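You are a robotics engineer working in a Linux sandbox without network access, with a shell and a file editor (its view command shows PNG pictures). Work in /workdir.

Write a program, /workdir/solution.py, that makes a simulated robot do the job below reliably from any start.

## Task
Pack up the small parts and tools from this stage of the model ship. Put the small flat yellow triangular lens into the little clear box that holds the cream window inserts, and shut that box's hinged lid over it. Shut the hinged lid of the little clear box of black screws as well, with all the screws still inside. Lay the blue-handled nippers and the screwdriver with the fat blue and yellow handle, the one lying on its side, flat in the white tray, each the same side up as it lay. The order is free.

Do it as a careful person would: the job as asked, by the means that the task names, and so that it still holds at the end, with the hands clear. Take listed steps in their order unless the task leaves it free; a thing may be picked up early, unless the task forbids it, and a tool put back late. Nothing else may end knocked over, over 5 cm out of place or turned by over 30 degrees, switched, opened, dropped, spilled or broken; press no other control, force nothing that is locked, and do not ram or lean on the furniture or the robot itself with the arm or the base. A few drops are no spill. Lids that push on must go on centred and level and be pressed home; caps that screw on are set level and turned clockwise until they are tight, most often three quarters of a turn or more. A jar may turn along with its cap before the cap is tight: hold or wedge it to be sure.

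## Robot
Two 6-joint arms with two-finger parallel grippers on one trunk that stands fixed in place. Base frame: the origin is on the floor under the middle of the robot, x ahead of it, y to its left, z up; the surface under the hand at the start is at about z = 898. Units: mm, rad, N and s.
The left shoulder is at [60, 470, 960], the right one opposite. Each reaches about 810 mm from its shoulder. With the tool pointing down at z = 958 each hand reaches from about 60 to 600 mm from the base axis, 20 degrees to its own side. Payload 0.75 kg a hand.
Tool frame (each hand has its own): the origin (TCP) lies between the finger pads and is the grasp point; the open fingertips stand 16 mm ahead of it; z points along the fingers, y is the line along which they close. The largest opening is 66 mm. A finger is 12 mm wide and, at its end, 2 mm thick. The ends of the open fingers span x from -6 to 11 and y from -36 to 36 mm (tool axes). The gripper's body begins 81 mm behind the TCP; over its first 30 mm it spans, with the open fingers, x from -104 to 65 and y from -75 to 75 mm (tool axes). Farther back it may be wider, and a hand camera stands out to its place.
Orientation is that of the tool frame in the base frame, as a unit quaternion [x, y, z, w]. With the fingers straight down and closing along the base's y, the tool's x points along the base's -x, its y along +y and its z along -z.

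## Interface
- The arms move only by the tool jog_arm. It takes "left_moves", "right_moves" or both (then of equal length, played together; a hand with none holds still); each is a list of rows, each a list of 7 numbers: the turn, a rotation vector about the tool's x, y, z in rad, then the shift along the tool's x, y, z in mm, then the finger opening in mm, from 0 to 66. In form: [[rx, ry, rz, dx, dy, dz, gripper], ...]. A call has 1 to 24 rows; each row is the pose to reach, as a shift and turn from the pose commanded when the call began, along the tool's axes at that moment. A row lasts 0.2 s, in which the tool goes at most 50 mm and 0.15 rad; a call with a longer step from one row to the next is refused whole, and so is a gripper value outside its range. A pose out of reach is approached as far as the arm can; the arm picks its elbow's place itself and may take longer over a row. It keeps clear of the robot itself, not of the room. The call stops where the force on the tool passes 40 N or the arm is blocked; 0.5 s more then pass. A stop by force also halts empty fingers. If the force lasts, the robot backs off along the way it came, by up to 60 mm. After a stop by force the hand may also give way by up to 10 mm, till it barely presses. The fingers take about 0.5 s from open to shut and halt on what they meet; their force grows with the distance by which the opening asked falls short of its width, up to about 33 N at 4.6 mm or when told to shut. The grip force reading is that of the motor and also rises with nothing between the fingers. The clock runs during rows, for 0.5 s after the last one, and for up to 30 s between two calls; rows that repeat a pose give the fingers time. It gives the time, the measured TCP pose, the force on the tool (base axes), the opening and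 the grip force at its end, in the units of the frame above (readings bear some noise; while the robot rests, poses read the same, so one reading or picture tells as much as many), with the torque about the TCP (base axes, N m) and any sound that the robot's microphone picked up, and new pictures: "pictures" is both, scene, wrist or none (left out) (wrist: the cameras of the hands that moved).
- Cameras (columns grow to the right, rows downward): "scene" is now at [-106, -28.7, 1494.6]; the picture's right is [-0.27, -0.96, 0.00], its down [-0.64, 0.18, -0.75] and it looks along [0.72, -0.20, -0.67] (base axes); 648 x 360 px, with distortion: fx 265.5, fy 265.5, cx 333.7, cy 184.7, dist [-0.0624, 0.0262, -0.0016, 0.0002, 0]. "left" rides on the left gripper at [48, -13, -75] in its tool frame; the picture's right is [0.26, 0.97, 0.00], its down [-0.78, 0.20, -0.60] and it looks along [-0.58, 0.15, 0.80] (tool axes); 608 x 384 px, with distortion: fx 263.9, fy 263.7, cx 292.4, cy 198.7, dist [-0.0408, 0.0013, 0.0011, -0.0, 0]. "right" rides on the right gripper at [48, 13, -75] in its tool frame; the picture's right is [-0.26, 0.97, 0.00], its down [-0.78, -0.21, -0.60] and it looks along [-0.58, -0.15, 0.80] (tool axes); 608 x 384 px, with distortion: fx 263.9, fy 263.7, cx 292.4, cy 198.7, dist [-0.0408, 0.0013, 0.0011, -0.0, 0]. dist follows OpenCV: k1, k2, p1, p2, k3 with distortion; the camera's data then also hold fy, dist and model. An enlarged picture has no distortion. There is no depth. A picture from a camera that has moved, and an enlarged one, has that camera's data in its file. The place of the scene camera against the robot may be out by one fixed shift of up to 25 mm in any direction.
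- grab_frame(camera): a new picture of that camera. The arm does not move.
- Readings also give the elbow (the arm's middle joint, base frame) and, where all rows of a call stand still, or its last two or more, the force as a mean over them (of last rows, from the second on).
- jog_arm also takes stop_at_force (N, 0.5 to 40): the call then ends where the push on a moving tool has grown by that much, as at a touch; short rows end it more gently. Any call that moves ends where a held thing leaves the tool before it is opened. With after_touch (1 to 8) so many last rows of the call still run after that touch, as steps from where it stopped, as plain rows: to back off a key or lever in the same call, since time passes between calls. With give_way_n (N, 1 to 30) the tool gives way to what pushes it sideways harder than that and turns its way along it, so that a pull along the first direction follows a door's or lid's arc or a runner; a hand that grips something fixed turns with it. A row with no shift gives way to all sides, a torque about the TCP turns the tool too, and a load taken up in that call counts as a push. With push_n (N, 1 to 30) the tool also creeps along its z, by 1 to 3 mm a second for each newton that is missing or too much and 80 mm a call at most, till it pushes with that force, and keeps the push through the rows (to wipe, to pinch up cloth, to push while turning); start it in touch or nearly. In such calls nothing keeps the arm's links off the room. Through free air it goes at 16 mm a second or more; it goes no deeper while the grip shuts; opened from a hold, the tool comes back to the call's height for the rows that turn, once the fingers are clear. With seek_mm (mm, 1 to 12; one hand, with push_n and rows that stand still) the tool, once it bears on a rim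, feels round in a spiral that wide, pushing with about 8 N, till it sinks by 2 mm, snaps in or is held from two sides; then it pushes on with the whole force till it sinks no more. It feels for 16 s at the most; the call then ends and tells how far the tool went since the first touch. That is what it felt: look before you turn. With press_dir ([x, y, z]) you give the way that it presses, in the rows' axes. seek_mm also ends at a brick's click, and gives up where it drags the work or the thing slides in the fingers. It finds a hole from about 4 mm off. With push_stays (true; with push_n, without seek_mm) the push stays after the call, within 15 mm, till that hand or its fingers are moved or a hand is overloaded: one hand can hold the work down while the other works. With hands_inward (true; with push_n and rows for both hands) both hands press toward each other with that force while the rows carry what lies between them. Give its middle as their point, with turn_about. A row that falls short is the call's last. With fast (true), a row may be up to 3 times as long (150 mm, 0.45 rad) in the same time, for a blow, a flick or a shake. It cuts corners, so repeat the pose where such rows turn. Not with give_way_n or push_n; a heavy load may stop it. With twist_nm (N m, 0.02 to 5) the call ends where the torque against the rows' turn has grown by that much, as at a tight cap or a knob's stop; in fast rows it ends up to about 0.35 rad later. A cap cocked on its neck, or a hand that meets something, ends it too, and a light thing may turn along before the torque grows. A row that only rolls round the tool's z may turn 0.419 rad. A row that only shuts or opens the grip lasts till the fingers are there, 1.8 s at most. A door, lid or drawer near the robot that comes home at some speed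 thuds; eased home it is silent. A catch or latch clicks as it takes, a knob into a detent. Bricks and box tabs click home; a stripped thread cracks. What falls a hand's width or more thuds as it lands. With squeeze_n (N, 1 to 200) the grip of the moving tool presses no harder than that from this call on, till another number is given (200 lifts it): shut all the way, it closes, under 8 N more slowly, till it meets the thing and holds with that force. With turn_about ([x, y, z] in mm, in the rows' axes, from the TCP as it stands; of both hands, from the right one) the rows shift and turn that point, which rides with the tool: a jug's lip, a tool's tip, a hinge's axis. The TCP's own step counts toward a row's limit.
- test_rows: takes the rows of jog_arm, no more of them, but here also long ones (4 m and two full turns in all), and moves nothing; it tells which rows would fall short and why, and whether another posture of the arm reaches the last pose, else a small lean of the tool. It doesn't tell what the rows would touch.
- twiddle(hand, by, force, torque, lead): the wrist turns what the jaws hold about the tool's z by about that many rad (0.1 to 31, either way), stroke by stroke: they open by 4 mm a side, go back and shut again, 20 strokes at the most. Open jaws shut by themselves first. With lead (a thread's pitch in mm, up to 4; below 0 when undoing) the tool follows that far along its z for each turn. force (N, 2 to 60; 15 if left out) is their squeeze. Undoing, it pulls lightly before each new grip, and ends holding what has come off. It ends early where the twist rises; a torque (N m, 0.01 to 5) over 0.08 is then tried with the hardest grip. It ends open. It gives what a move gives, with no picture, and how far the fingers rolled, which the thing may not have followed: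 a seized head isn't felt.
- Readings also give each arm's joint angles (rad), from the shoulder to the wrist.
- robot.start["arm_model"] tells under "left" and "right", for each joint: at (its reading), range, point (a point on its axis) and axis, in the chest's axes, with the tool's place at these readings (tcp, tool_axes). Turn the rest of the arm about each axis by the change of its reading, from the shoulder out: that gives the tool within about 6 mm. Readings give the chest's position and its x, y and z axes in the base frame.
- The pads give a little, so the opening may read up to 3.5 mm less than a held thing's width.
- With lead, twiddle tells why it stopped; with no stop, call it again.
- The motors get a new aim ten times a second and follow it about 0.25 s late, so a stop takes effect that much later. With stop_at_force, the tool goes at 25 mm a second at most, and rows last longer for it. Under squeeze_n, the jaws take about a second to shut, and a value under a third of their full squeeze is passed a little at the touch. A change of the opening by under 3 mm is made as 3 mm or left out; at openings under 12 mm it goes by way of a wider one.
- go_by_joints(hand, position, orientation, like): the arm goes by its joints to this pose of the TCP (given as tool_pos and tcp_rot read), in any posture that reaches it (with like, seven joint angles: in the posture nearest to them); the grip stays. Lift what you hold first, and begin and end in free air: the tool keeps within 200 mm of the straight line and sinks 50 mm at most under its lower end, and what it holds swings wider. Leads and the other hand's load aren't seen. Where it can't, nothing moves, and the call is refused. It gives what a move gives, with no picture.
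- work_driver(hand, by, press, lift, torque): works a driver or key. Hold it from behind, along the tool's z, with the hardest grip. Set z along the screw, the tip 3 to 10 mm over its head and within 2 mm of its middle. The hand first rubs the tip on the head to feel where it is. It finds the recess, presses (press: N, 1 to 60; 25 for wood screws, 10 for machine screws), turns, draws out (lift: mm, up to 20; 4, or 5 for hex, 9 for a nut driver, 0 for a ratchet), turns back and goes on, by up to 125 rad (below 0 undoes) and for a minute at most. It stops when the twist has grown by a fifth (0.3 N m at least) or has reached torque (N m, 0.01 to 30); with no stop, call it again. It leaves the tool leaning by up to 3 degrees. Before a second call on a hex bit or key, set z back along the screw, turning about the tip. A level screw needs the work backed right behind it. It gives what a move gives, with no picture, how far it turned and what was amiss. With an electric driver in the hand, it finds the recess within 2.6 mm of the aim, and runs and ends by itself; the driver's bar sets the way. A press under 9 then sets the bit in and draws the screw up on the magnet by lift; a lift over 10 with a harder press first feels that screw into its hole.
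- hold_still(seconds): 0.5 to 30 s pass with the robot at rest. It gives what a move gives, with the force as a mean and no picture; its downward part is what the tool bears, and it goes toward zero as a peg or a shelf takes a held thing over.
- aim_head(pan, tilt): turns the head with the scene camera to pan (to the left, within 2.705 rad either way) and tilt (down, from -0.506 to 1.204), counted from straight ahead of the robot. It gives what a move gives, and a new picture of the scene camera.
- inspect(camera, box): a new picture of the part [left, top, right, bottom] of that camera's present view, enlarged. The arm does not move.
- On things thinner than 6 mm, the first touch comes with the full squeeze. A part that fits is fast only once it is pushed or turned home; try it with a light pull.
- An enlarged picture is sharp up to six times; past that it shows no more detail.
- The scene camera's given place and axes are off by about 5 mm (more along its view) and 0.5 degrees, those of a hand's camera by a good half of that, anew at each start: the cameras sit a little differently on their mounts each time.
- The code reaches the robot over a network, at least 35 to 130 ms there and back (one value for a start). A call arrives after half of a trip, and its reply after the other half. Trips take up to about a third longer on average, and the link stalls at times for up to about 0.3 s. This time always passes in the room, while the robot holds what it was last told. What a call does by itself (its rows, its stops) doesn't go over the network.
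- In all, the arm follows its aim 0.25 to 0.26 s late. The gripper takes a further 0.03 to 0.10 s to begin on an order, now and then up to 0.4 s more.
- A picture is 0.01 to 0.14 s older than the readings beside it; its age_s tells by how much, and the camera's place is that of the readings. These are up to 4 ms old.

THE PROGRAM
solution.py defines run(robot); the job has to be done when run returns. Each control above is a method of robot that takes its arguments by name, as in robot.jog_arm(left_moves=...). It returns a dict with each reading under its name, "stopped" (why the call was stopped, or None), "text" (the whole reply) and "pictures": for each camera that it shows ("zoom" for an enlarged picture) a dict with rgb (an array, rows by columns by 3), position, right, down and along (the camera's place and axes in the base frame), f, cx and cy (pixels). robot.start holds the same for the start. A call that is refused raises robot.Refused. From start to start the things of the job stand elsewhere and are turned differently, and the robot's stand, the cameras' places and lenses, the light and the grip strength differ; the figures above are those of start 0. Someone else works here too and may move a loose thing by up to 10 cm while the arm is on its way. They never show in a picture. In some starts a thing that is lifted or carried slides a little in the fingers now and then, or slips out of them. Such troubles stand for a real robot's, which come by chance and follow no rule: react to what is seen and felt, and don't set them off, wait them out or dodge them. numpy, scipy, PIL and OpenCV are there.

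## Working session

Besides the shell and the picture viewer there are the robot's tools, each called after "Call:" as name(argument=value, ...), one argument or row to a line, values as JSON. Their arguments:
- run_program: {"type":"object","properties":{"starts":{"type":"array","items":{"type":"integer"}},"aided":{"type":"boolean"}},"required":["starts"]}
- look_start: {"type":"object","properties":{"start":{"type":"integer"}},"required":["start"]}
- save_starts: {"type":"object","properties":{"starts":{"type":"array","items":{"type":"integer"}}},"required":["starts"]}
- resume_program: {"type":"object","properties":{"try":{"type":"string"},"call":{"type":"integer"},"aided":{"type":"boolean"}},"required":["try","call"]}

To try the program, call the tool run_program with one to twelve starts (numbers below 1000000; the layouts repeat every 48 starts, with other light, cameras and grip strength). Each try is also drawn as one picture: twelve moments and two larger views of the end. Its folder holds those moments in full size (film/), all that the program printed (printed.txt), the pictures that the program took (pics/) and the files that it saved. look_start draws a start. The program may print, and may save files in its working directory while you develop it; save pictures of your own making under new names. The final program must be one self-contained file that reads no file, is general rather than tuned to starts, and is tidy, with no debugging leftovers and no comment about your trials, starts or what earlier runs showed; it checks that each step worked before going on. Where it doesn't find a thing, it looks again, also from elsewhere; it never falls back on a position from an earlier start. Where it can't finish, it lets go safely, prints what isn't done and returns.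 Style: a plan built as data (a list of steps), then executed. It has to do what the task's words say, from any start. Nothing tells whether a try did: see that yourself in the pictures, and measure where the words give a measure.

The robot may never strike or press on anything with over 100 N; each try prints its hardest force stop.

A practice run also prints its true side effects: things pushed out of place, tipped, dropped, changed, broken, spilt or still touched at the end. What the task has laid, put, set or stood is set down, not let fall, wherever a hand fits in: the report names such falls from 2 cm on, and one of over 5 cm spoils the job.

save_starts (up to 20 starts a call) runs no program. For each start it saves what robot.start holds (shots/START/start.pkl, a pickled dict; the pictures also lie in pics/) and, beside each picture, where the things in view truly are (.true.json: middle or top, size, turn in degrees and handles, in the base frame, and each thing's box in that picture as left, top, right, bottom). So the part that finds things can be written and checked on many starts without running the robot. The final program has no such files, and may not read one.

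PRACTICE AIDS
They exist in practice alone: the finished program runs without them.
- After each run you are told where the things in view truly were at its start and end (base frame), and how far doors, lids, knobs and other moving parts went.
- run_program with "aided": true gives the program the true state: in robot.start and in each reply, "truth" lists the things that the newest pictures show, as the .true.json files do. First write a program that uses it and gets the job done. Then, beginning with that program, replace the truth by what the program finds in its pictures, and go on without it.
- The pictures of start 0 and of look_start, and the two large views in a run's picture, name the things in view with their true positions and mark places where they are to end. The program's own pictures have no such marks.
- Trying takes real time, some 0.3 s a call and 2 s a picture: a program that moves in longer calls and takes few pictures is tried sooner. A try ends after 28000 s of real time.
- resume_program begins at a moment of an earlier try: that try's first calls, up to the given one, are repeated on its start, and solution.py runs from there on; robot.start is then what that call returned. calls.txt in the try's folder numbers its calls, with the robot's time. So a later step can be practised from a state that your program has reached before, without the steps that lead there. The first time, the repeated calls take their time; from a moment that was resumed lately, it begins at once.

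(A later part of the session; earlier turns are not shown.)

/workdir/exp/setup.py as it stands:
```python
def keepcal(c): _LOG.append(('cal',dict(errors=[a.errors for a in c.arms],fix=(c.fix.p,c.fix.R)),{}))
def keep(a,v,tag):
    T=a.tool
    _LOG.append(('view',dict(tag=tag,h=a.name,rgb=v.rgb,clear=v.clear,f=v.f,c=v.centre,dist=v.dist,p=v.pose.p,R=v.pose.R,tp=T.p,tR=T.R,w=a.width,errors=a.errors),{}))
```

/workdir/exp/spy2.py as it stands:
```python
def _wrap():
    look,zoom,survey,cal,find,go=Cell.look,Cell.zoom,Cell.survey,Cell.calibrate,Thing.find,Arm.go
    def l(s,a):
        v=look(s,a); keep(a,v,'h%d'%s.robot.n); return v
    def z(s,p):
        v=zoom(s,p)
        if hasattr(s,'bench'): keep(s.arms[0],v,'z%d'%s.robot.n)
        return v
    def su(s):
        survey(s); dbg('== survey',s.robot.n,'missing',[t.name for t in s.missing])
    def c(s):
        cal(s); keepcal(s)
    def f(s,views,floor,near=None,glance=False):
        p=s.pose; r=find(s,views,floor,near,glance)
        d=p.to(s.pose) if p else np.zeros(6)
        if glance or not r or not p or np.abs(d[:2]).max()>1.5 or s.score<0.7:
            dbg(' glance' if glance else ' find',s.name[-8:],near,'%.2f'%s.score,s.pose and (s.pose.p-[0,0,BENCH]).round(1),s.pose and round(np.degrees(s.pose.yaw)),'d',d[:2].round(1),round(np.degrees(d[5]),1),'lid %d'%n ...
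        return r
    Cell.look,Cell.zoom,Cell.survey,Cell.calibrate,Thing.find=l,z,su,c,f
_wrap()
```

```bash
cd /workdir && ls && wc -l src/*.py && cat build.sh && cat src/a_geom.py src/b_map.py
```

```text
build.sh
dev.py
exp
last.sh
mont.py
pics
runs
shots
solution.py
src
start0
summ.py
t1.py
t10.py
t11.py
t12.py
t13.py
t14.py
t15.py
t16.py
t17.py
t18.py
t19.py
t2.py
t20.py
t3.py
t4.py
t5.py
t6.py
t7.py
t8.py
t9.py
v
  173 src/a_geom.py
  132 src/b_map.py
  222 src/c_arm.py
   51 src/d_cal.py
  123 src/e_shapes.py
  154 src/f_see.py
  124 src/g_things.py
  165 src/h_cell.py
   70 src/i_lids.py
  184 src/j_carry.py
   35 src/k_plan.py
 1433 total
cd /workdir; cat src/*.py exp/setup.py exp/spy2.py exp/devwrap.py > solution.py; python3 -c "import solution" && rm -f out.txt
import collections
import copy
import functools
import itertools

import cv2
import numpy as np
from scipy import ndimage
from scipy.optimize import least_squares
from scipy.spatial import cKDTree
from scipy.spatial.transform import Rotation

BENCH = 897.0                               # height of the bench top
UP = np.array([0.0, 0.0, 1.0])


# ---------------------------------------------------------------- geometry

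def turn(vector):
    return Rotation.from_rotvec(vector).as_matrix()


def rotvec(matrix):
    return Rotation.from_matrix(matrix).as_rotvec()


def heading(angle):
    return np.array([np.cos(angle), np.sin(angle), 0.0])


def wrap(angle, period=2 * np.pi):
    return (angle + period / 2) % period - period / 2


def at_height(xy, height):
    """The point over xy, so many mm above the bench."""
    return np.array([xy[0], xy[1], BENCH + height])


class Pose:
    """A frame: its origin p and its axes, the columns of R."""

    def __init__(self, p=(0, 0, 0), R=np.eye(3)):
        self.p, self.R = np.array(p, float), np.array(R, float)

    def __matmul__(self, other):
        return Pose(self.p + self.R @ other.p, self.R @ other.R)

    def __call__(self, points):
        return np.asarray(points, float) @ self.R.T + self.p

    def inv(self):
        return Pose(-self.R.T @ self.p, self.R.T)

    def shifted(self, by):
        return Pose(self.p + by, self.R)

    def nudged(self, step):
        """Shifted by step[:3] and turned about its origin by step[3:]."""
        return Pose(self.p + step[:3], turn(step[3:6]) @ self.R)

    def to(self, other):
        """The step that nudges this pose into the other."""
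        return np.r_[other.p - self.p, rotvec(other.R @ self.R.T)]

    @property
    def yaw(self):
        return np.arctan2(self.R[1, 0], self.R[0, 0])


def lying(x, y, yaw):
    """The frame of a thing on the bench."""
    return Pose([x, y, BENCH], turn(UP * yaw))


class View:
    """A picture with the camera that took it."""

    def __init__(self, picture):
        self.rgb = picture["rgb"]
        axes = np.array([picture[k] for k in ("right", "down", "along")], float).T
        self.pose = Pose(picture["position"], Rotation.from_matrix(axes).as_matrix())
        self.f = np.array([picture["f"], picture.get("fy", picture["f"])])
        self.centre = np.array([picture["cx"], picture["cy"]])
        self.dist = np.array(picture.get("dist", np.zeros(5)), float)
        self.size = np.array(self.rgb.shape[1::-1])
        self.clear = np.ones(self.rgb.shape[:2], np.uint8)      # 0 where the fingers are

    def posed(self, pose):
        view = copy.copy(self)
        view.pose = pose
        return view

    def project(self, points):
        c = (np.asarray(points, float) - self.pose.p) @ self.pose.R
        depth = np.maximum(c[..., 2], 1e-2)
        x, y = c[..., 0] / depth, c[..., 1] / depth
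        k1, k2, p1, p2, k3 = self.dist
        r2 = np.minimum(x * x + y * y, 3.0)
        gain = 1 + r2 * (k1 + r2 * (k2 + r2 * k3))
        u = x * gain + 2 * p1 * x * y + p2 * (r2 + 2 * x * x)
        v = y * gain + 2 * p2 * x * y + p1 * (r2 + 2 * y * y)
        return np.clip(np.stack([u, v], -1) * self.f + self.centre, -2e4, 2e4)

    def rays(self, pixels):
        """Directions of the pixels, in the camera's axes."""
        K = np.array([[self.f[0], 0, self.centre[0]], [0, self.f[1], self.centre[1]], [0, 0, 1]])
        xy = cv2.undistortPoints(np.asarray(pixels, float).reshape(-1, 1, 2), K, self.dist)[:, 0]
        return np.c_[xy, np.ones(len(xy))]

    def on_level(self, pixels, height=0.0):
        return hit(self.pose, self.rays(pixels), height)

    def sample(self, image, points):
        """The image's values at points in space; 0 outside the picture."""
        uv = self.project(points).astype(np.float32)
        flat = uv.reshape(1, -1, 2) if uv.ndim == 2 else uv
        out = cv2.remap(image, flat[..., 0], flat[..., 1], cv2.INTER_LINEAR)
        return out[0] if uv.ndim == 2 else out

    def sees(self, points):
        return self.sample(self.clear.astype(np.float32), points) > 0.99

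    def hide(self, bodies):
        """Marks what lies behind these convex bodies as not seen."""
        hidden = np.zeros_like(self.clear)
        for corners in bodies:
            cv2.fillConvexPoly(hidden, cv2.convexHull(self.project(corners).astype(np.int32)), 1)
        self.clear = self.clear * ~grow(hidden, 4)

    def layers(self):
        """How yellow, how blue and how light each pixel is."""
        red, green, blue = cv2.split(blur(self.rgb.astype(np.float32), 0.7))
        least = np.log(np.minimum(np.minimum(red, green), blue) + 20)
        dark = np.float32(min(np.percentile(least[self.clear > 0], 20), np.log(130)))
        return {"yellow": (np.minimum(red, green) - blue) / 100, "blue": (blue - red) / 100,
                "light": (least - dark) / (np.float32(np.log(265)) - dark)}


def hit(pose, rays, height=0.0):
    """Where rays from a camera meet the level so high above the bench."""
    d = rays @ pose.R.T
    reach = (BENCH + height - pose.p[2]) / np.minimum(d[:, 2], -1e-3)
    return pose.p + d * reach[:, None]


class Grid:
    """A top view of the bench: rows run along x, columns along y."""

    def __init__(self, low, high, step):
        self.low, self.step = np.array(low[:2], float), step
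        self.shape = tuple(np.maximum((np.array(high[:2]) - self.low) / step, 2).astype(int))

    def points(self, height=0.0):
        rows, cols = np.indices(self.shape)
        return np.stack([self.low[0] + rows * self.step, self.low[1] + cols * self.step,
                         np.full(self.shape, BENCH + height)], -1)

    def xy(self, cells):
        return self.low + np.asarray(cells, float) * self.step

    def cells(self, xy):
        return (np.asarray(xy, float)[..., :2] - self.low) / self.step


def blur(image, sigma):
    return cv2.GaussianBlur(image, (0, 0), sigma)


def grow(mask, radius):
    disc = cv2.getStructuringElement(cv2.MORPH_ELLIPSE, (2 * radius + 1,) * 2)
    return cv2.dilate(mask.astype(np.uint8), disc) > 0


# ---------------------------------------------------------------- where a hand camera truly is
# The arms' readings are degrees off. The mottled bench top, mapped by the scene camera,
# tells the true pose of a hand camera in each picture.

AREA = ((130.0, -470.0), (690.0, 450.0))    # the part of the bench that is mapped


def bare_bench(view):
    """The picture's log brightness, and where it shows nothing with edges or colour."""
    rgb = view.rgb.astype(np.float32)
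    grey = np.log(rgb.mean(2) + 12)
    smooth = blur(grey, 1.3)
    slope = np.hypot(cv2.Sobel(smooth, -1, 1, 0), cv2.Sobel(smooth, -1, 0, 1)) / 8
    soft = blur(rgb, 1.5) + 12
    busy = (slope > 0.04) | (soft.max(2) > 1.6 * soft.min(2)) | (soft.min(2) > 205)
    plain = ~grow(busy, 2) & (view.clear > 0)
    plain[:2] = plain[-2:] = plain[:, :2] = plain[:, -2:] = False
    return grey, plain.astype(np.float32)


def mottle(grey, plain, fine, wide):
    """The pattern between two sizes (in cells), taken from the plain cells alone."""
    def mean(image, sigma):
        return blur(image * plain, sigma) / (blur(plain, sigma) + 1e-4)
    band = mean(grey, fine) - mean(grey, wide)
    return (np.tanh(band / (2 * np.sqrt(mean(band * band, 2 * wide)) + 0.004)) * plain).astype(np.float32)


def top_view(view, layers, grid):
    fine = Grid(grid.low - grid.step / 4, grid.xy(grid.shape) + grid.step / 8, grid.step / 2)
    both = view.sample(np.dstack([layers[0] * layers[1], layers[1]]), fine.points())
    both = cv2.resize(both[:2 * grid.shape[0], :2 * grid.shape[1]], grid.shape[::-1], interpolation=cv2.INTER_AREA)
    return both[..., 0] / (both[..., 1] + 1e-4), (both[..., 1] > 0.9).astype(np.float32)


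class BenchMap:
    SCALES = {2.0: (1.0, 5.0), 1.0: (0.9, 5.0)}     # cell size: the band of the pattern

    def __init__(self, views):
        self.patterns = {}
        layers = [bare_bench(view) for view in views]
        for step, band in self.SCALES.items():
            grid = Grid(*AREA, step)
            total, count = np.zeros(grid.shape, np.float32), np.zeros(grid.shape, np.float32)
            for view, layer in zip(views, layers):
                grey, plain = top_view(view, layer, grid)
                total += mottle(grey, plain, *band)
                count += plain
            self.patterns[step] = total / np.maximum(count, 1)

    def matches(self, view, layers, step, half, search):
        """Rays of the view, and the points of the bench that patches about them show."""
        w, h = view.size
        rim = [(u, v) for u in np.linspace(0, w, 9) for v in np.linspace(0, h, 7)]
        far = 2.2 * (view.pose.p[2] - BENCH)
        seen = np.clip(view.on_level(rim)[:, :2], view.pose.p[:2] - far, view.pose.p[:2] + far)
        whole = Grid(*AREA, step)
        first, last = (np.clip(whole.cells(c), 0, whole.shape).astype(int) for c in (seen.min(0), seen.max(0)))
        if min(last - first) < 2 * half + 2:
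            return np.zeros((0, 3)), np.zeros((0, 3))
        grid = Grid(whole.xy(first), whole.xy(last), step)
        grey, plain = top_view(view, layers, grid)
        pattern = mottle(grey, plain, *self.SCALES[step])
        known = np.pad(self.patterns[step], search)
        stride = max(half // 2, int(np.sqrt(plain.sum() / 400)))
        places, shifts = [], []
        for i, j in itertools.product(*(range(0, n - 2 * half, stride) for n in grid.shape)):
            cut = np.s_[i:i + 2 * half + 1, j:j + 2 * half + 1]
            if plain[cut].mean() < 0.55:
                continue
            a, b = first + (i, j)
            window = known[a:a + 2 * (half + search) + 1, b:b + 2 * (half + search) + 1]
            score = cv2.matchTemplate(window, pattern[cut], cv2.TM_CCORR)
            power = cv2.matchTemplate(window * window, plain[cut], cv2.TM_CCORR)
            score /= np.sqrt((np.maximum(power, 0) + 0.02 * plain[cut].sum()) * (pattern[cut] ** 2).sum() + 1e-6)
            r, c = np.unravel_index(score.argmax(), score.shape)
            if score[r, c] < 0.38 or not (0 < r < 2 * search and 0 < c < 2 * search):
                continue
            peak = [(lo - hi) / (2 * (lo + hi - 2 * top) - 1e-9)
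                    for lo, top, hi in (score[r - 1:r + 2, c], score[r, c - 1:c + 2])]
            places.append(np.array([i, j]) + ndimage.center_of_mass(plain[cut]))
            shifts.append(np.array([r, c]) + peak - search)
        if not places:
            return np.zeros((0, 3)), np.zeros((0, 3))
        level = np.full(len(places), BENCH)
        rays = (np.c_[grid.xy(places), level] - view.pose.p) @ view.pose.R
        return rays / rays[:, 2:], np.c_[grid.xy(np.add(places, shifts)), level]

    def locate(self, view, doubt):
        """The view's true pose, the matches that bear it out and the covariance of the pose;
        None if it doesn't show enough of the bench. doubt: how far off it may be (mm, rad)."""
        layers, prior = bare_bench(view), view.pose
        spread = doubt[0] + doubt[1] * 1.5 * (prior.p[2] - BENCH)
        passes = [(2.0, 11, int(spread + 4), 3.0), (1.0, 12, 7, 1.0), (1.0, 10, 3, 0.5), (1.0, 10, 2, 0.4)]
        weights = 1 / np.repeat([doubt[0] + 80 * doubt[1], doubt[1]], 3)
        pose = prior
        for number, (step, half, search, slack) in enumerate(passes):
            rays, points = self.matches(view.posed(pose), layers, step, half, search)
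            if number == 0:
                keep = consensus(hit(pose, rays)[:, :2], points[:, :2], slack + 25 * doubt[1])
                if keep.sum() < 5:
                    continue
                rays, points = rays[keep], points[keep]
            if len(rays) < 5:
                return None

            def misfit(x):
                gaps = (hit(prior.nudged(x), rays) - points)[:, :2] / slack
                return np.r_[gaps.ravel(), x * weights]
            fit = least_squares(misfit, prior.to(pose), loss="cauchy", x_scale=1 / weights, max_nfev=25)
            pose = prior.nudged(fit.x)
        good = np.linalg.norm(hit(pose, rays) - points, axis=1) < 0.8
        if good.sum() < 12 or good.mean() < 0.55:
            return None
        return pose, rays[good], points[good], np.linalg.inv(fit.jac.T @ fit.jac)


def consensus(source, target, slack):
    """The largest set of matches that one modest affine map explains."""
    if len(source) < 5:
        return np.zeros(len(source), bool)
    picks = np.random.default_rng(0).integers(len(source), size=(3000, 3))
    rows = np.c_[source - source.mean(0), np.ones(len(source))]
    picks = picks[np.abs(np.linalg.det(rows[picks])) > 200]
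    maps = np.linalg.solve(rows[picks], (target - source)[picks])
    maps = maps[np.abs(maps[:, :2]).max((1, 2)) < 0.3]
    if not len(maps):
        return np.zeros(len(source), bool)
    agree = np.linalg.norm(rows @ maps - (target - source), axis=2) < slack
    return agree[agree.sum(1).argmax()]
```

```bash
cd /workdir && cat src/c_arm.py src/d_cal.py
```

```text
# ---------------------------------------------------------------- the arms

class Trouble(Exception):
    """A step did not go as it should."""


def tool_axes(closing, lean=0.0, roll=0.0):
    """Fingers down, closing along the heading; leaning them moves their tips away from the camera's side."""
    return turn(UP * (closing - np.pi / 2)) @ turn([roll, 0, 0]) @ turn([0, np.pi - lean, 0])


def about(axis, angle):
    c, s = np.cos(angle), np.sin(angle)
    return np.array([[c, 0, s], [0, 1, 0], [-s, 0, c]] if axis == "y" else [[c, -s, 0], [s, c, 0], [0, 0, 1]])


class Arm:
    """Joints: turn, shoulder (from upright), elbow (from straight), forearm roll, wrist, spin.
    Its errors are joint offsets (6), sag (3), a shift of its foot (3) and the camera's seat (6)."""

    LIMITS = np.array([[-2.9, 2.9], [-1.0, 1.39], [0.45, 2.8], [-1.5, 1.5], [0.35, 2.12], [-2.9, 2.9]])
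    DOUBT = np.r_[0.04, 0.01, 0.01, 0.08, 0.05, 0.06, [0.006] * 3, 10, 10, 4, [2.5] * 3, [0.004] * 3]
    DRIFT = np.r_[[0.0004] * 6, [0] * 3, [0.15] * 3, [0] * 6]

    def __init__(self, robot, name):
        self.robot, self.name, self.side = robot, name, 1 if name == "left" else -1
        model = robot.start["arm_model"][name]
        joints = np.array([model["point"][i] for i in (1, 3, 5)] + [model["tcp"]])
        self.shoulder = joints[0] + robot.start["chest position"]
        self.links = np.linalg.norm(np.diff(joints, axis=0), axis=1)
        self.errors, self.cov = np.zeros(18), np.diag(self.DOUBT ** 2)
        self.opening, self.heard = 66.0, ""
        self.read(robot.start)
        self.mount = self.forward(self.q).inv() @ View(robot.start["pictures"][name]).pose
        self.command = self.q
        self.going = np.zeros(6)

    # -- kinematics

    def forward(self, q):
        base = about("z", q[0])
        upper, fore = base @ about("y", q[1]), base @ about("y", q[1] + q[2])
        hand = fore @ about("z", q[3]) @ about("y", q[4]) @ about("z", q[5])
        return Pose(self.shoulder + self.links @ [upper[:, 2], fore[:, 2], hand[:, 2]], hand)

    def inverse(self, pose):
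        upper, fore, hand = self.links
        x, y, z = pose.p - hand * pose.R[:, 2] - self.shoulder
        out, bearing = np.hypot(x, y), np.arctan2(y, x)
        elbow = np.arccos(np.clip((out ** 2 + z ** 2 - upper ** 2 - fore ** 2) / (2 * upper * fore), -1, 1))
        shoulder = np.arctan2(out, z) - np.arctan2(fore * np.sin(elbow), upper + fore * np.cos(elbow))
        W = (about("z", bearing) @ about("y", shoulder + elbow)).T @ pose.R
        return np.array([bearing, shoulder, elbow, np.arctan2(W[1, 2], W[0, 2]),
                         np.arccos(np.clip(W[2, 2], -1, 1)), np.arctan2(W[2, 1], -W[2, 0])])

    @staticmethod
    def offsets(q, errors):
        lever = np.sin([q[1], q[1] + q[2], q[1] + q[2] + q[4]])
        sag = errors[6:9] * [lever @ [0.55, 0.35, 0.1], lever @ [0, 0.75, 0.25], lever[2]]
        return errors[:6] + [0, sag[0], sag[1], 0, sag[2], 0]

    def tool_at(self, q, errors=None):
        errors = self.errors if errors is None else errors
        return self.forward(q + self.offsets(q, errors)).shifted(errors[9:12])

    def camera_at(self, q, errors=None):
        errors = self.errors if errors is None else errors
        return self.tool_at(q, errors) @ self.mount.nudged(errors[12:])

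    def joints_for(self, pose):
        """The readings at which the tool truly has this pose."""
        q = self.inverse(pose.shifted(-self.errors[9:12]))
        return q - self.offsets(q - self.errors[:6], self.errors)

    def margins(self, q):
        return np.minimum(q - self.LIMITS[:, 0], self.LIMITS[:, 1] - q)

    def strain(self, poses):
        """How awkward the poses are; a stretched arm is coarse and takes its own friction for a push."""
        q = np.array([self.joints_for(pose) for pose in poses])
        margins = self.margins(q).min(0)
        if margins.min() < 0 or np.abs(np.diff(q[:, 5])).max(initial=0) > 4:
            return np.inf
        return 200 * np.sum(np.maximum([0.3, 0.2, 0.45, 0.3, 0.25, 0.3] - margins, 0) ** 2)

    @property
    def tool(self):
        return self.tool_at(self.q)

    # -- readings

    def read(self, reply):
        self.reply = reply
        axes = Rotation.from_quat(reply[self.name + "_tcp_rot"]).as_matrix()
        self.q = self.inverse(Pose(reply[self.name + "_tool_pos"], axes))
        self.width = reply[self.name + "_gripper_width"]
        self.force = np.array(reply[self.name + "_force"])
        self.heard += str(reply.get("heard", ""))

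    def learn(self, camera, cov):
        """Kalman update of the errors from one true pose of the camera."""
        self.cov = self.cov + np.diag(self.DRIFT ** 2)
        guess = self.camera_at(self.q)
        H = np.array([guess.to(self.camera_at(self.q, self.errors + d)) / 1e-4 for d in 1e-4 * np.eye(18)]).T
        S = H @ self.cov @ H.T + 9 * cov + np.diag([0.1] * 3 + [0.0007] * 3) ** 2
        gain = self.cov @ H.T @ np.linalg.inv(S)
        self.errors = self.errors + gain @ guess.to(camera)
        self.cov = (np.eye(18) - gain @ H) @ self.cov

    # -- motion

    def send(self, commands, **options):
        """Plays joint commands, one a row; tells why it was stopped, if it was."""
        for first in range(0, len(commands), 20):
            part, back = commands[first:first + 20], self.forward(self.command).inv()
            steps = [back @ self.forward(q) for q in part]
            rows = [[*map(float, rotvec(s.R)), *map(float, s.p), float(self.opening)] for s in steps]
            self.read(self.robot.jog_arm(**{self.name + "_moves": rows}, **options))
            self.command = part[-1]
            if self.reply["stopped"]:
                self.command, self.going = self.q, np.zeros(6)
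                return self.reply["stopped"]
        return None

    @staticmethod
    def lag(q, going):
        """How far each joint stays behind its command, by weight and friction, going that way."""
        load = np.sin([q[1], q[1] + q[2], q[1] + q[2] + q[4]]) @ [0.55, 0.35, 0.1]
        weight = np.array([0, -0.004 - 0.028 * load, -0.007, 0, 0, 0])
        friction = np.array([0.003, 0.008 + 0.017 * load, 0.008, 0.003, 0.0045, 0.0035])
        return weight + going * friction

    def follow(self, poses, speed=150.0, **options):
        """Moves the tool through the poses along straight lines, leading each joint by its friction."""
        track, last = [], self.q
        for pose in poses:
            start, goal = self.tool_at(last), self.joints_for(pose)
            if self.margins(goal).min() < -0.15:
                raise Trouble(f"the {self.name} arm doesn't reach {np.round(pose.p)}")
            swing = np.abs(goal - last) @ [1, 0, 0, 1, 0, 1] + abs((goal - last) @ [0, 1, 1, 0, 1, 0])
            count = int(np.ceil(max(np.linalg.norm(pose.p - start.p) / min(0.2 * speed, 32), swing / 0.1, 1)))
            for t in np.arange(1, count + 1) / count:
                between = self.tool_at(last + t * (goal - last))
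                q = self.joints_for(Pose(start.p + t * (pose.p - start.p), between.R))
                track.append(q if q[2] > 0.2 else last + t * (goal - last))
            last = goal
        commands, at = [], self.q
        for q in track:
            moves = np.abs(q - at) > 0.0007
            self.going = np.where(moves, np.sign(q - at), self.going)
            at = np.where(moves, q, at)
            commands.append(q + self.lag(q, self.going))
        return self.send(self.spaced(commands), **options)

    def spaced(self, commands):
        """The commands, with more between them where a step is too long for one row."""
        rows, last = [], self.command
        for q in commands:
            step = self.forward(last).to(self.forward(q))
            count = int(max(np.linalg.norm(step[:3]) / 42, np.linalg.norm(step[3:]) / 0.125)) + 1
            rows += [last + (q - last) * (k + 1) / count for k in range(count)]
            last = q
        return rows

    def go(self, poses, speed=150.0, within=None):
        """Follows the poses through free air, then trims the joints till the tool is so near the last."""
        stopped = self.follow(poses, speed)
        for attempt in range(7):
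            off = self.tool.to(poses[-1])
            if stopped or np.linalg.norm(off[:3]) > 20:
                raise Trouble(f"the {self.name} hand was held up: {stopped or 'it stayed short'}")
            if within is None or np.linalg.norm(off * [1, 1, 0.7, 40, 40, 40]) < within * (1 + attempt / 8):
                return
            miss = self.joints_for(poses[-1]) - self.q
            going = np.sign(miss) * (np.abs(miss) > [0.0007, 0.001, 0.0013, 0.002, 0.002, 0.006])
            command = np.where(going * self.going > 0, self.command + miss,
                               self.q + miss * np.abs(going) + 0.95 * self.lag(self.q, going))
            self.going = going
            stopped = self.send(self.spaced([command]))

    def set_down(self, pose, slack=5.5):
        """Lowers the tool to where it should bear on something, and on till it does; gives how much higher that is."""
        for depth in np.arange(0.5, slack + 0.1, 1.25):
            if self.follow([pose.shifted(-depth * UP)], speed=25):
                raise Trouble(f"the {self.name} hand met something on its way down")
            gap = self.tool.p[2] - pose.p[2]
            if gap < 0.6 and gap + depth > 1.2:
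                break
        return gap

    def rest(self, **options):
        """Lets the joints stand where they are, with no pull on them."""
        self.going = np.zeros(6)
        self.send(self.spaced([self.q + self.lag(self.q, self.going)]), **options)

    def grip(self, opening, **options):
        self.opening = opening
        self.send([self.command] * 3, **options)

    def jump(self, pose):
        """Goes by the joints, through free air; afterwards the command is known exactly."""
        q = self.joints_for(pose)
        goal = self.forward(q)
        self.read(self.robot.go_by_joints(hand=self.name, position=goal.p.tolist(),
                                          orientation=Rotation.from_matrix(goal.R).as_quat().tolist()))
        self.command, self.going = q, np.zeros(6)

    def view(self, box=None):
        """A picture of the hand's camera, or an enlarged part of it, posed as the arm's model has it."""
        if box is None:
            self.rest()
            self.send([self.command], pictures="wrist")
            view = View(self.reply["pictures"][self.name])
        else:
            view = View(self.robot.inspect(camera=self.name, box=box)["pictures"]["zoom"])
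        view.pose = self.camera_at(self.q)
        for side in (1, -1):
            sections = self.tool(finger_sections(self.width, side))
            view.hide(np.concatenate([sections[:-1], sections[1:]], axis=1))
        return view


# ---------------------------------------------------------------- calibration

def parked(arm):
    return Pose([210, 430 * arm.side, 1110], tool_axes(np.pi / 2))


TILES = [(x, y) for x, ys in ((555, (270, 0, -270)), (400, (330, 110, -110, -330)), (260, (230, 0, -230))) for y in ys]


def sight_bench(arm, bench):
    """Takes the hand over the bench in several postures and locates its camera in each."""
    s, sightings = arm.side, []
    for x, y, z, closing, lean, roll in ((370, 240, 1060, 0, 0, 0), (340, 310, 1025, 1.1, 0, 0),
                                         (400, 190, 1025, -1.3, 0, 0.15), (390, 60, 1030, -0.7, 0.45, 0),
                                         (330, 20, 1020, 0.3, 0, -0.2), (440, 110, 1020, -0.2, 0.1, 0),
                                         (300, 150, 1020, -2.2, 0.1, 0), (380, 270, 1020, 0, 0.3, 0.2)):
        arm.go([Pose([x, y * s, z], tool_axes(np.pi / 2 + s * closing, lean, roll * s))], speed=200)
        view = arm.view()
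        found = bench.locate(view, (10, 0.04) if sightings else (20, 0.1))
        if found:
            arm.learn(found[0], found[3] + np.diag([1.0] * 3 + [0.002] * 3) ** 2 / 9)
            sightings.append((arm.q, found[1], found[2]))
    if len(sightings) < 3:
        raise Trouble(f"the {arm.name} hand's camera doesn't recognise the bench")
    return sightings


def calibrate(arms, sightings, scene):
    """Fits the errors of both arms and of the scene camera to all sightings; gives that camera's true pose."""
    data = []
    for number, arm in enumerate(arms):
        for q, rays, points in sightings[number]:
            pick = np.linspace(0, len(rays) - 1, 40).astype(int)
            data.append((number, q, rays[pick], (points[pick] - scene.p) @ scene.R))
    doubt = np.r_[Arm.DOUBT, Arm.DOUBT, [15.0] * 3, [0.007] * 3]

    def misfit(x):
        errors = x * doubt
        eye = scene.nudged(errors[36:])
        gaps = [hit(arms[n].camera_at(q, errors[18 * n:18 * n + 18]), rays) - hit(eye, seen)
                for n, q, rays, seen in data]
        return np.r_[np.concatenate(gaps)[:, :2].ravel() / 0.8, x / 3]
    fit = least_squares(misfit, np.r_[arms[0].errors, arms[1].errors, np.zeros(6)] / doubt,
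                        loss="soft_l1", max_nfev=15)
    for number, arm in enumerate(arms):
        own = np.s_[18 * number:18 * number + 18]
        arm.errors = fit.x[own] * Arm.DOUBT
        arm.cov = 4 * np.linalg.inv(fit.jac[:, own].T @ fit.jac[:, own]) * np.outer(Arm.DOUBT, Arm.DOUBT)
    return scene.nudged(fit.x[36:] * doubt[36:])
```

```bash
cd /workdir && cat src/e_shapes.py src/f_see.py
```

```text
# ---------------------------------------------------------------- shapes of the things, in their own frames

def along(corners, step):
    """Points on the line through the corners."""
    corners = np.asarray(corners, float)
    pieces = [np.linspace(a, b, int(np.linalg.norm(b - a) / step) + 1, endpoint=False)
              for a, b in zip(corners, corners[1:])]
    return np.vstack(pieces + [corners[-1:]])


def loop(half_x, half_y, radius, z):
    """A closed, level rectangle with round corners."""
    points = [(sx * (half_x - radius) + radius * np.cos(a), sy * (half_y - radius) + radius * np.sin(a), z)
              for k, (sx, sy) in enumerate(((1, 1), (-1, 1), (-1, -1), (1, -1)))
              for a in (k + np.linspace(0, 1, 4)) * np.pi / 2]
    return np.array(points + points[:1])


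def plate(half_x, half_y, z, step=4.0):
    xs, ys = (np.linspace(-half, half, int(2 * half / step) + 2) for half in (half_x, half_y))
    return np.array([(x, y, z) for x in xs for y in ys])


def rod(stations, height, side=1.0):
    """Rings about a level line; a station is (x, y, radius)."""
    stations, angles = np.asarray(stations, float), np.linspace(0, 2 * np.pi, 16, endpoint=False)
    rings = []
    for (x, y, radius), (dx, dy) in zip(stations, np.gradient(stations[:, :2], axis=0)):
        across = np.array([-dy, dx, 0]) / np.hypot(dx, dy)
        rings.append([x, y, height] + radius * (np.outer(np.cos(angles), across) + np.outer(np.sin(angles), UP)))
    return np.vstack(rings) * [1, side, 1]


class Shape:
    """parts: (layer, points) that pictures show, each a convex body or, for "rim", a thin light line.
    skin: points all over its surface. level: the height at which it is sought from above."""

    def __init__(self, parts, skin, level, period=2 * np.pi):
        self.parts, self.skin, self.level, self.period = parts, np.vstack(skin), level, period


LENS_CORNERS = np.array([[-9.9, -5.7, 0], [12.3, -5.7, 0], [-2.4, 11.3, 0]])
DRIVER_HANDLE = [(-62.5, 0, 8.5), (-57, 0, 11), (-50, 0, 12.2), (-23, 0, 12.2), (-8.5, 0, 10)]
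DRIVER_COLLAR = [(-8.5, 0, 10), (0, 0, 10), (13, 0, 5.5)]
NIPPER_HANDLE = np.array([(16, 8.5, 4), (40, 21, 4), (60, 32, 4), (70, 36.3, 4), (80, 39.3, 4), (107, 44, 4)])
TRAY_FLOOR, INSERTS = 3.0, 7.0              # heights of the floor of the tray and of the tops of the inserts


def lens_shape(face=1):
    body = np.vstack([LENS_CORNERS, LENS_CORNERS + 2 * UP]) * [face, 1, 1]
    return Shape([("yellow", body)], [along(body[[0, 1, 2, 0, 3, 4, 5, 3]], 2)], 1.0)


def driver_shape():
    shaft = [(13, 0, 1.4), (62.5, 0, 1.4)]
    return Shape([("blue", rod(DRIVER_HANDLE, 12.2)), ("yellow", rod(DRIVER_COLLAR, 12.2))],
                 [rod(along(part, 3), 12.2) for part in (DRIVER_HANDLE, DRIVER_COLLAR, shaft)], 12.0)


def nippers_shape(shut=0.0):
    """The origin is under the rivet, x runs between the handles; shut is how far they are squeezed."""
    handle = np.c_[(NIPPER_HANDLE @ about("z", shut / 2))[:, :2], NIPPER_HANDLE[:, 2]]
    head = [(-23, 3, 2), (-14, 4, 4), (0, 2, 4.5), (16, 8, 4)]
    rods = [rod(handle, 4.3, side) for side in (1, -1)]
    return Shape([("blue", points[16 * k:16 * k + 32]) for points in rods for k in range(len(handle) - 1)],
                 [rod(along(part, 3), 4.3, side) for part in (handle, head) for side in (1, -1)], 4.5)


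def tray_shape():
    body = np.vstack([loop(79.5, 59.5, 10, 20), loop(79, 59, 10, 4), loop(77, 57, 8, 1)])
    walls = [along(loop(half, half - 20, 9, z), 3) for half, z in
             ((80, 20), (77.5, 20), (77.5, 16), (77.5, 12), (77, 8), (80, 14), (80, 8), (79, 3))]
    return Shape([("light", body)], walls, 12.0, np.pi)


class Case:
    """A clear box, its hinge on its +y side; a lid's frame has the hinge as its x axis and the free edge at -y."""

    LID = 5.5                                       # how thick a lid is

    def __init__(self, half, height, bead):
        self.half, self.height, self.bead = half, height, bead      # bead: where in a lid its light line runs
        self.reach = 2 * half + 2                   # from the hinge to the free edge
        self.rim = loop(half, half, 4.5, height - 0.5)
        self.lid_rim = loop(half, half, 4.5, bead) - [0, half + 1.5, 0]

    def lid(self, angle):
        return Pose([0, self.half + 1.5, self.height], turn([-angle, 0, 0]))

    def lid_shape(self, angle):
        free_sides = self.lid(angle)(self.lid_rim[7:])
        return Shape([("rim", free_sides)], [free_sides], self.height)

    def shape(self, angle=None):
        outer = self.half + 0.5
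        skin = [along(loop(outer, outer, 4.5, z), 3) for z in np.linspace(1, self.height, 5)]
        if angle is None:
            return Shape([("rim", self.rim)], skin, self.height, np.pi / 2)
        skin += [self.lid(angle)(plate(outer, outer, z) - [0, self.half + 1.5, 0]) for z in (0, self.LID)]
        return Shape([("rim", self.rim), ("rim", self.lid(angle)(self.lid_rim))], skin, self.height)


FINGER = ((16, -1, 8.7, 1.7), (-22, -24, 13, 19), (-31, -29, 22, 24), (-44, -36, 25, 29), (-75, -30, 22, 29))
TIP = np.array([3.8, 0.0, 16.0])            # midway between the fingertips, in the tool's frame


def finger_sections(opening, side):
    """FINGER lists, along the tool's z, the least and greatest x of a finger and its thickness."""
    return np.array([[(x, side * (opening / 2 + y), z) for x, y in ((low, 0), (high, 0), (high, thick), (low, thick))]
                     for z, low, high, thick in FINGER])


@functools.lru_cache(None)
def hand_skin(opening):
    """Points on the fingers, the gripper's body and the camera, in the tool's frame."""
    skin = [plate(85, 76, -81, 12) + [-20, 0, 0], plate(10, 22, -72, 5) + [54, 0, 0]]
    for side in (1, -1):
        corners = finger_sections(opening, side).reshape(len(FINGER), 12)
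        for ring in along(corners, 6).reshape(-1, 4, 3):
            skin.append(along(ring[[0, 1, 2, 3, 0]], 3 if ring[0, 2] > -10 else 6))
    return np.vstack(skin)


# ---------------------------------------------------------------- finding things in pictures

LEVELS = {"yellow": 0.5, "blue": 0.25, "light": 0.62}       # from where on a pixel counts as such
EDGES = {"yellow": (0.12, 0.38), "blue": (0.14, 0.19), "light": (0.1, 0.17), "rim": (0.07, 0.3)}    # least step, value
ON_BENCH = np.array([10, 10, 0, 0, 0, 0.2])                 # how far a fit may shift and turn a thing


def from_above(views, layer, grid, height):
    """A top view of one layer, from 0 to 1, put together from all the views."""
    total, count = np.zeros(grid.shape, np.float32), np.zeros(grid.shape, np.float32)
    points = grid.points(height)
    for view in views:
        if layer == "rim":
            light = view.layers["light"]
            size = int(np.clip(2 * view.f[0] / (view.pose.p[2] - BENCH), 2, 12))
            ridges = cv2.morphologyEx(light, cv2.MORPH_TOPHAT, np.ones((2 * size + 1,) * 2, np.uint8))
            image = blur(np.clip((ridges - 0.08) / 0.2, 0, 1), size / 3)
        else:
            image = blur((view.layers[layer] > LEVELS[layer]).astype(np.float32), 1.0)
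        seen = view.sees(points)
        total += view.sample(image, points) * seen
        count += seen
    return total / np.maximum(count, 1)


def stencil(shape, layer, yaw, step, half):
    """What the shape adds to a top view: positive on it, negative around it."""
    on, near = np.zeros((2, 2 * half + 1, 2 * half + 1), np.uint8)
    for kind, points in shape.parts:
        cells = np.round(16 * ((points @ about("z", yaw).T)[:, 1::-1] / step + half)).astype(np.int32)
        if kind == "rim":
            cv2.polylines(on, [cells], True, 255, 1, cv2.LINE_AA, 4)
        else:
            cv2.fillConvexPoly(on if kind == layer else near, cv2.convexHull(cells), 255, cv2.LINE_8, 4)
    beside = grow(on, int(11 / step)) & ~grow(on | near, int(3 / step))
    return (on / on.sum() - beside / beside.sum()).astype(np.float32)


def candidates(shape, views, low, high, count):
    """The poses within a rectangle of the bench at which the shape fits best, seen from above."""
    size = max(np.linalg.norm(points[:, :2], axis=1).max() for _, points in shape.parts)
    step = 1.0 if size < 20 else 1.5 if size < 50 else 2.5
    half = int((size + 12) / step)
    grid = Grid(np.subtract(low, half * step), np.add(high, (half + 2) * step), step)
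    tops = {layer: from_above(views, layer, grid, shape.level) for layer in {layer for layer, _ in shape.parts}}
    yaws = np.linspace(0, shape.period, int(shape.period * min(size, 60) / 1.5 / step), endpoint=False)
    best, best_yaw = -np.inf, 0.0
    for yaw in yaws:
        score = sum(cv2.matchTemplate(top, stencil(shape, layer, yaw, step, half), cv2.TM_CCORR)
                    for layer, top in tops.items()) / len(tops)
        best, best_yaw = np.maximum(best, score), np.where(score > best, yaw, best_yaw)
    peaks = np.argwhere((best == ndimage.maximum_filter(best, 7)) & (best > 0.08))
    peaks = sorted(map(tuple, peaks), key=lambda cell: -best[cell])[:count]
    return [lying(*grid.xy(np.add(cell, half)), best_yaw[cell]) for cell in peaks]


def outline(shape, pose, view):
    """For each layer, the points of the shape that make its outline in the view, and their normals there."""
    found = {}
    hulls = [(layer, points if layer == "rim" else points[cv2.convexHull(
        view.project(pose(points)).astype(np.float32), returnPoints=False)[:, 0]]) for layer, points in shape.parts]
    for layer, corners in hulls:
        line = along(corners if layer == "rim" else np.vstack([corners, corners[:1]]), 2.0)
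        points, ends = (line[1:] + line[:-1]) / 2, view.project(pose(line))
        normals = np.diff(ends, axis=0)[:, ::-1] * [1, -1]
        normals /= np.linalg.norm(normals, axis=1, keepdims=True) + 1e-9
        lengths = np.linalg.norm(np.diff(line, axis=0), axis=1)
        keep = np.diff(np.floor(np.r_[0, np.cumsum(lengths)] / 1.5)) > 0
        for other_layer, other in hulls:
            if "rim" not in (layer, other_layer) and other is not corners:
                hull = view.project(pose(other)).astype(np.float32)
                beyond = view.project(pose(points)) + 1.5 * normals
                keep &= [cv2.pointPolygonTest(hull, tuple(pixel), False) < 0 for pixel in beyond]
        found.setdefault(layer, []).append(np.c_[points, normals][keep])
    return {layer: np.vstack(rows) for layer, rows in found.items()}


def edges(shape, pose, view, search):
    """Seeks the outline across itself, so many mm to either side. Gives the points in sight, their normals,
    the pixels at which they were found (nan if not) and the pixels per mm."""
    rows = []
    for layer, marks in outline(shape, pose, view).items():
        marks = marks[view.sees(pose(marks[:, :3]))] if len(marks) else marks
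        if not len(marks):
            continue
        world, normals = pose(marks[:, :3]), marks[:, 3:]
        scale = view.f[0] / ((world - view.pose.p) @ view.pose.R[:, 2])[:, None]
        offsets = np.linspace(-search, search, 41) * scale
        pixels = view.project(world)

        least_step, least_inside = EDGES[layer]
        image = view.layers["light" if layer == "rim" else layer]

        def profile(shift):
            uv = (pixels[:, None] + (offsets + shift)[..., None] * normals[:, None]).astype(np.float32)
            return cv2.remap(image, uv[..., 0], uv[..., 1], cv2.INTER_LINEAR, borderMode=cv2.BORDER_REPLICATE)
        if layer == "rim":
            gap = np.maximum(1.6 * scale, 2.2)
            response = (profile(0) - np.maximum(profile(-gap), profile(gap))) * (profile(0) > least_inside)
        else:
            gap = np.maximum(0.6 * scale, 1.3)
            response = (profile(-gap) - profile(gap)) * (profile(-2 * gap) > least_inside)
        top = (response * np.exp(-0.7 * np.linspace(-1, 1, 41) ** 2)).argmax(1)
        each = np.arange(len(top))
        places = pixels + offsets[each, top][:, None] * normals
        places[(response[each, top] < least_step) | (top % 40 == 0)] = np.nan
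        rows.append(np.c_[marks, places, scale])
    rows = np.vstack(rows) if rows else np.zeros((0, 8))
    return rows[:, :3], rows[:, 3:5], rows[:, 5:7], rows[:, 7]


def misses(pose, view, seen):
    """How far (mm) each point of the outline lies from the edge that was found for it."""
    points, normals, places, scale = seen
    return ((view.project(pose(points)) - places) * normals).sum(1) / scale


def support(shape, pose, views):
    """The share of the outline in sight that the views bear out, less if little of it is in sight."""
    gaps = np.concatenate([misses(pose, view, edges(shape, pose, view, 2.5)) for view in views] + [[]])
    return np.sum(np.exp(-np.nan_to_num(gaps, nan=9.0) ** 2 / 2.0)) / max(len(gaps), 22)


def share(views, layer, points):
    """The share of the points in sight that lie in broad patches of that layer."""
    hits = []
    for view in views:
        size = int(3 * view.f[0] / np.linalg.norm(points[0] - view.pose.p)) | 1
        patches = cv2.morphologyEx((view.layers[layer] > LEVELS[layer]).astype(np.float32), cv2.MORPH_OPEN,
                                   np.ones((size, size), np.uint8))
        hits.extend(view.sample(patches, points)[view.sees(points)])
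    return np.mean(hits) if hits else 0.0


def fit(shape, pose, views, freedom=ON_BENCH, searches=(6.0, 3.5, 2.0, 1.5)):
    """Moves the pose, by about the freedom along and about its own axes, till the outline lies on the edges."""
    free, start = np.flatnonzero(freedom), pose
    x = np.zeros(len(free))

    def moved(x):
        return start @ Pose().nudged(np.eye(6)[:, free] @ (x * freedom[free]))
    for search in searches:
        seen = [edges(shape, moved(x), view, search) for view in views]

        def gaps(x):
            return np.nan_to_num(np.concatenate([misses(moved(x), *pair) for pair in zip(views, seen)]))
        for _ in range(3):
            now = gaps(x)
            slopes = np.array([(gaps(x + d) - now) / 1e-3 for d in 1e-3 * np.eye(len(x))]).T
            weights = 1 / (1 + (now / (0.35 * search)) ** 2) ** 2
            x = x - np.linalg.solve(slopes.T * weights @ slopes + np.eye(len(x)), slopes.T * weights @ now + x)
    return moved(x)
```

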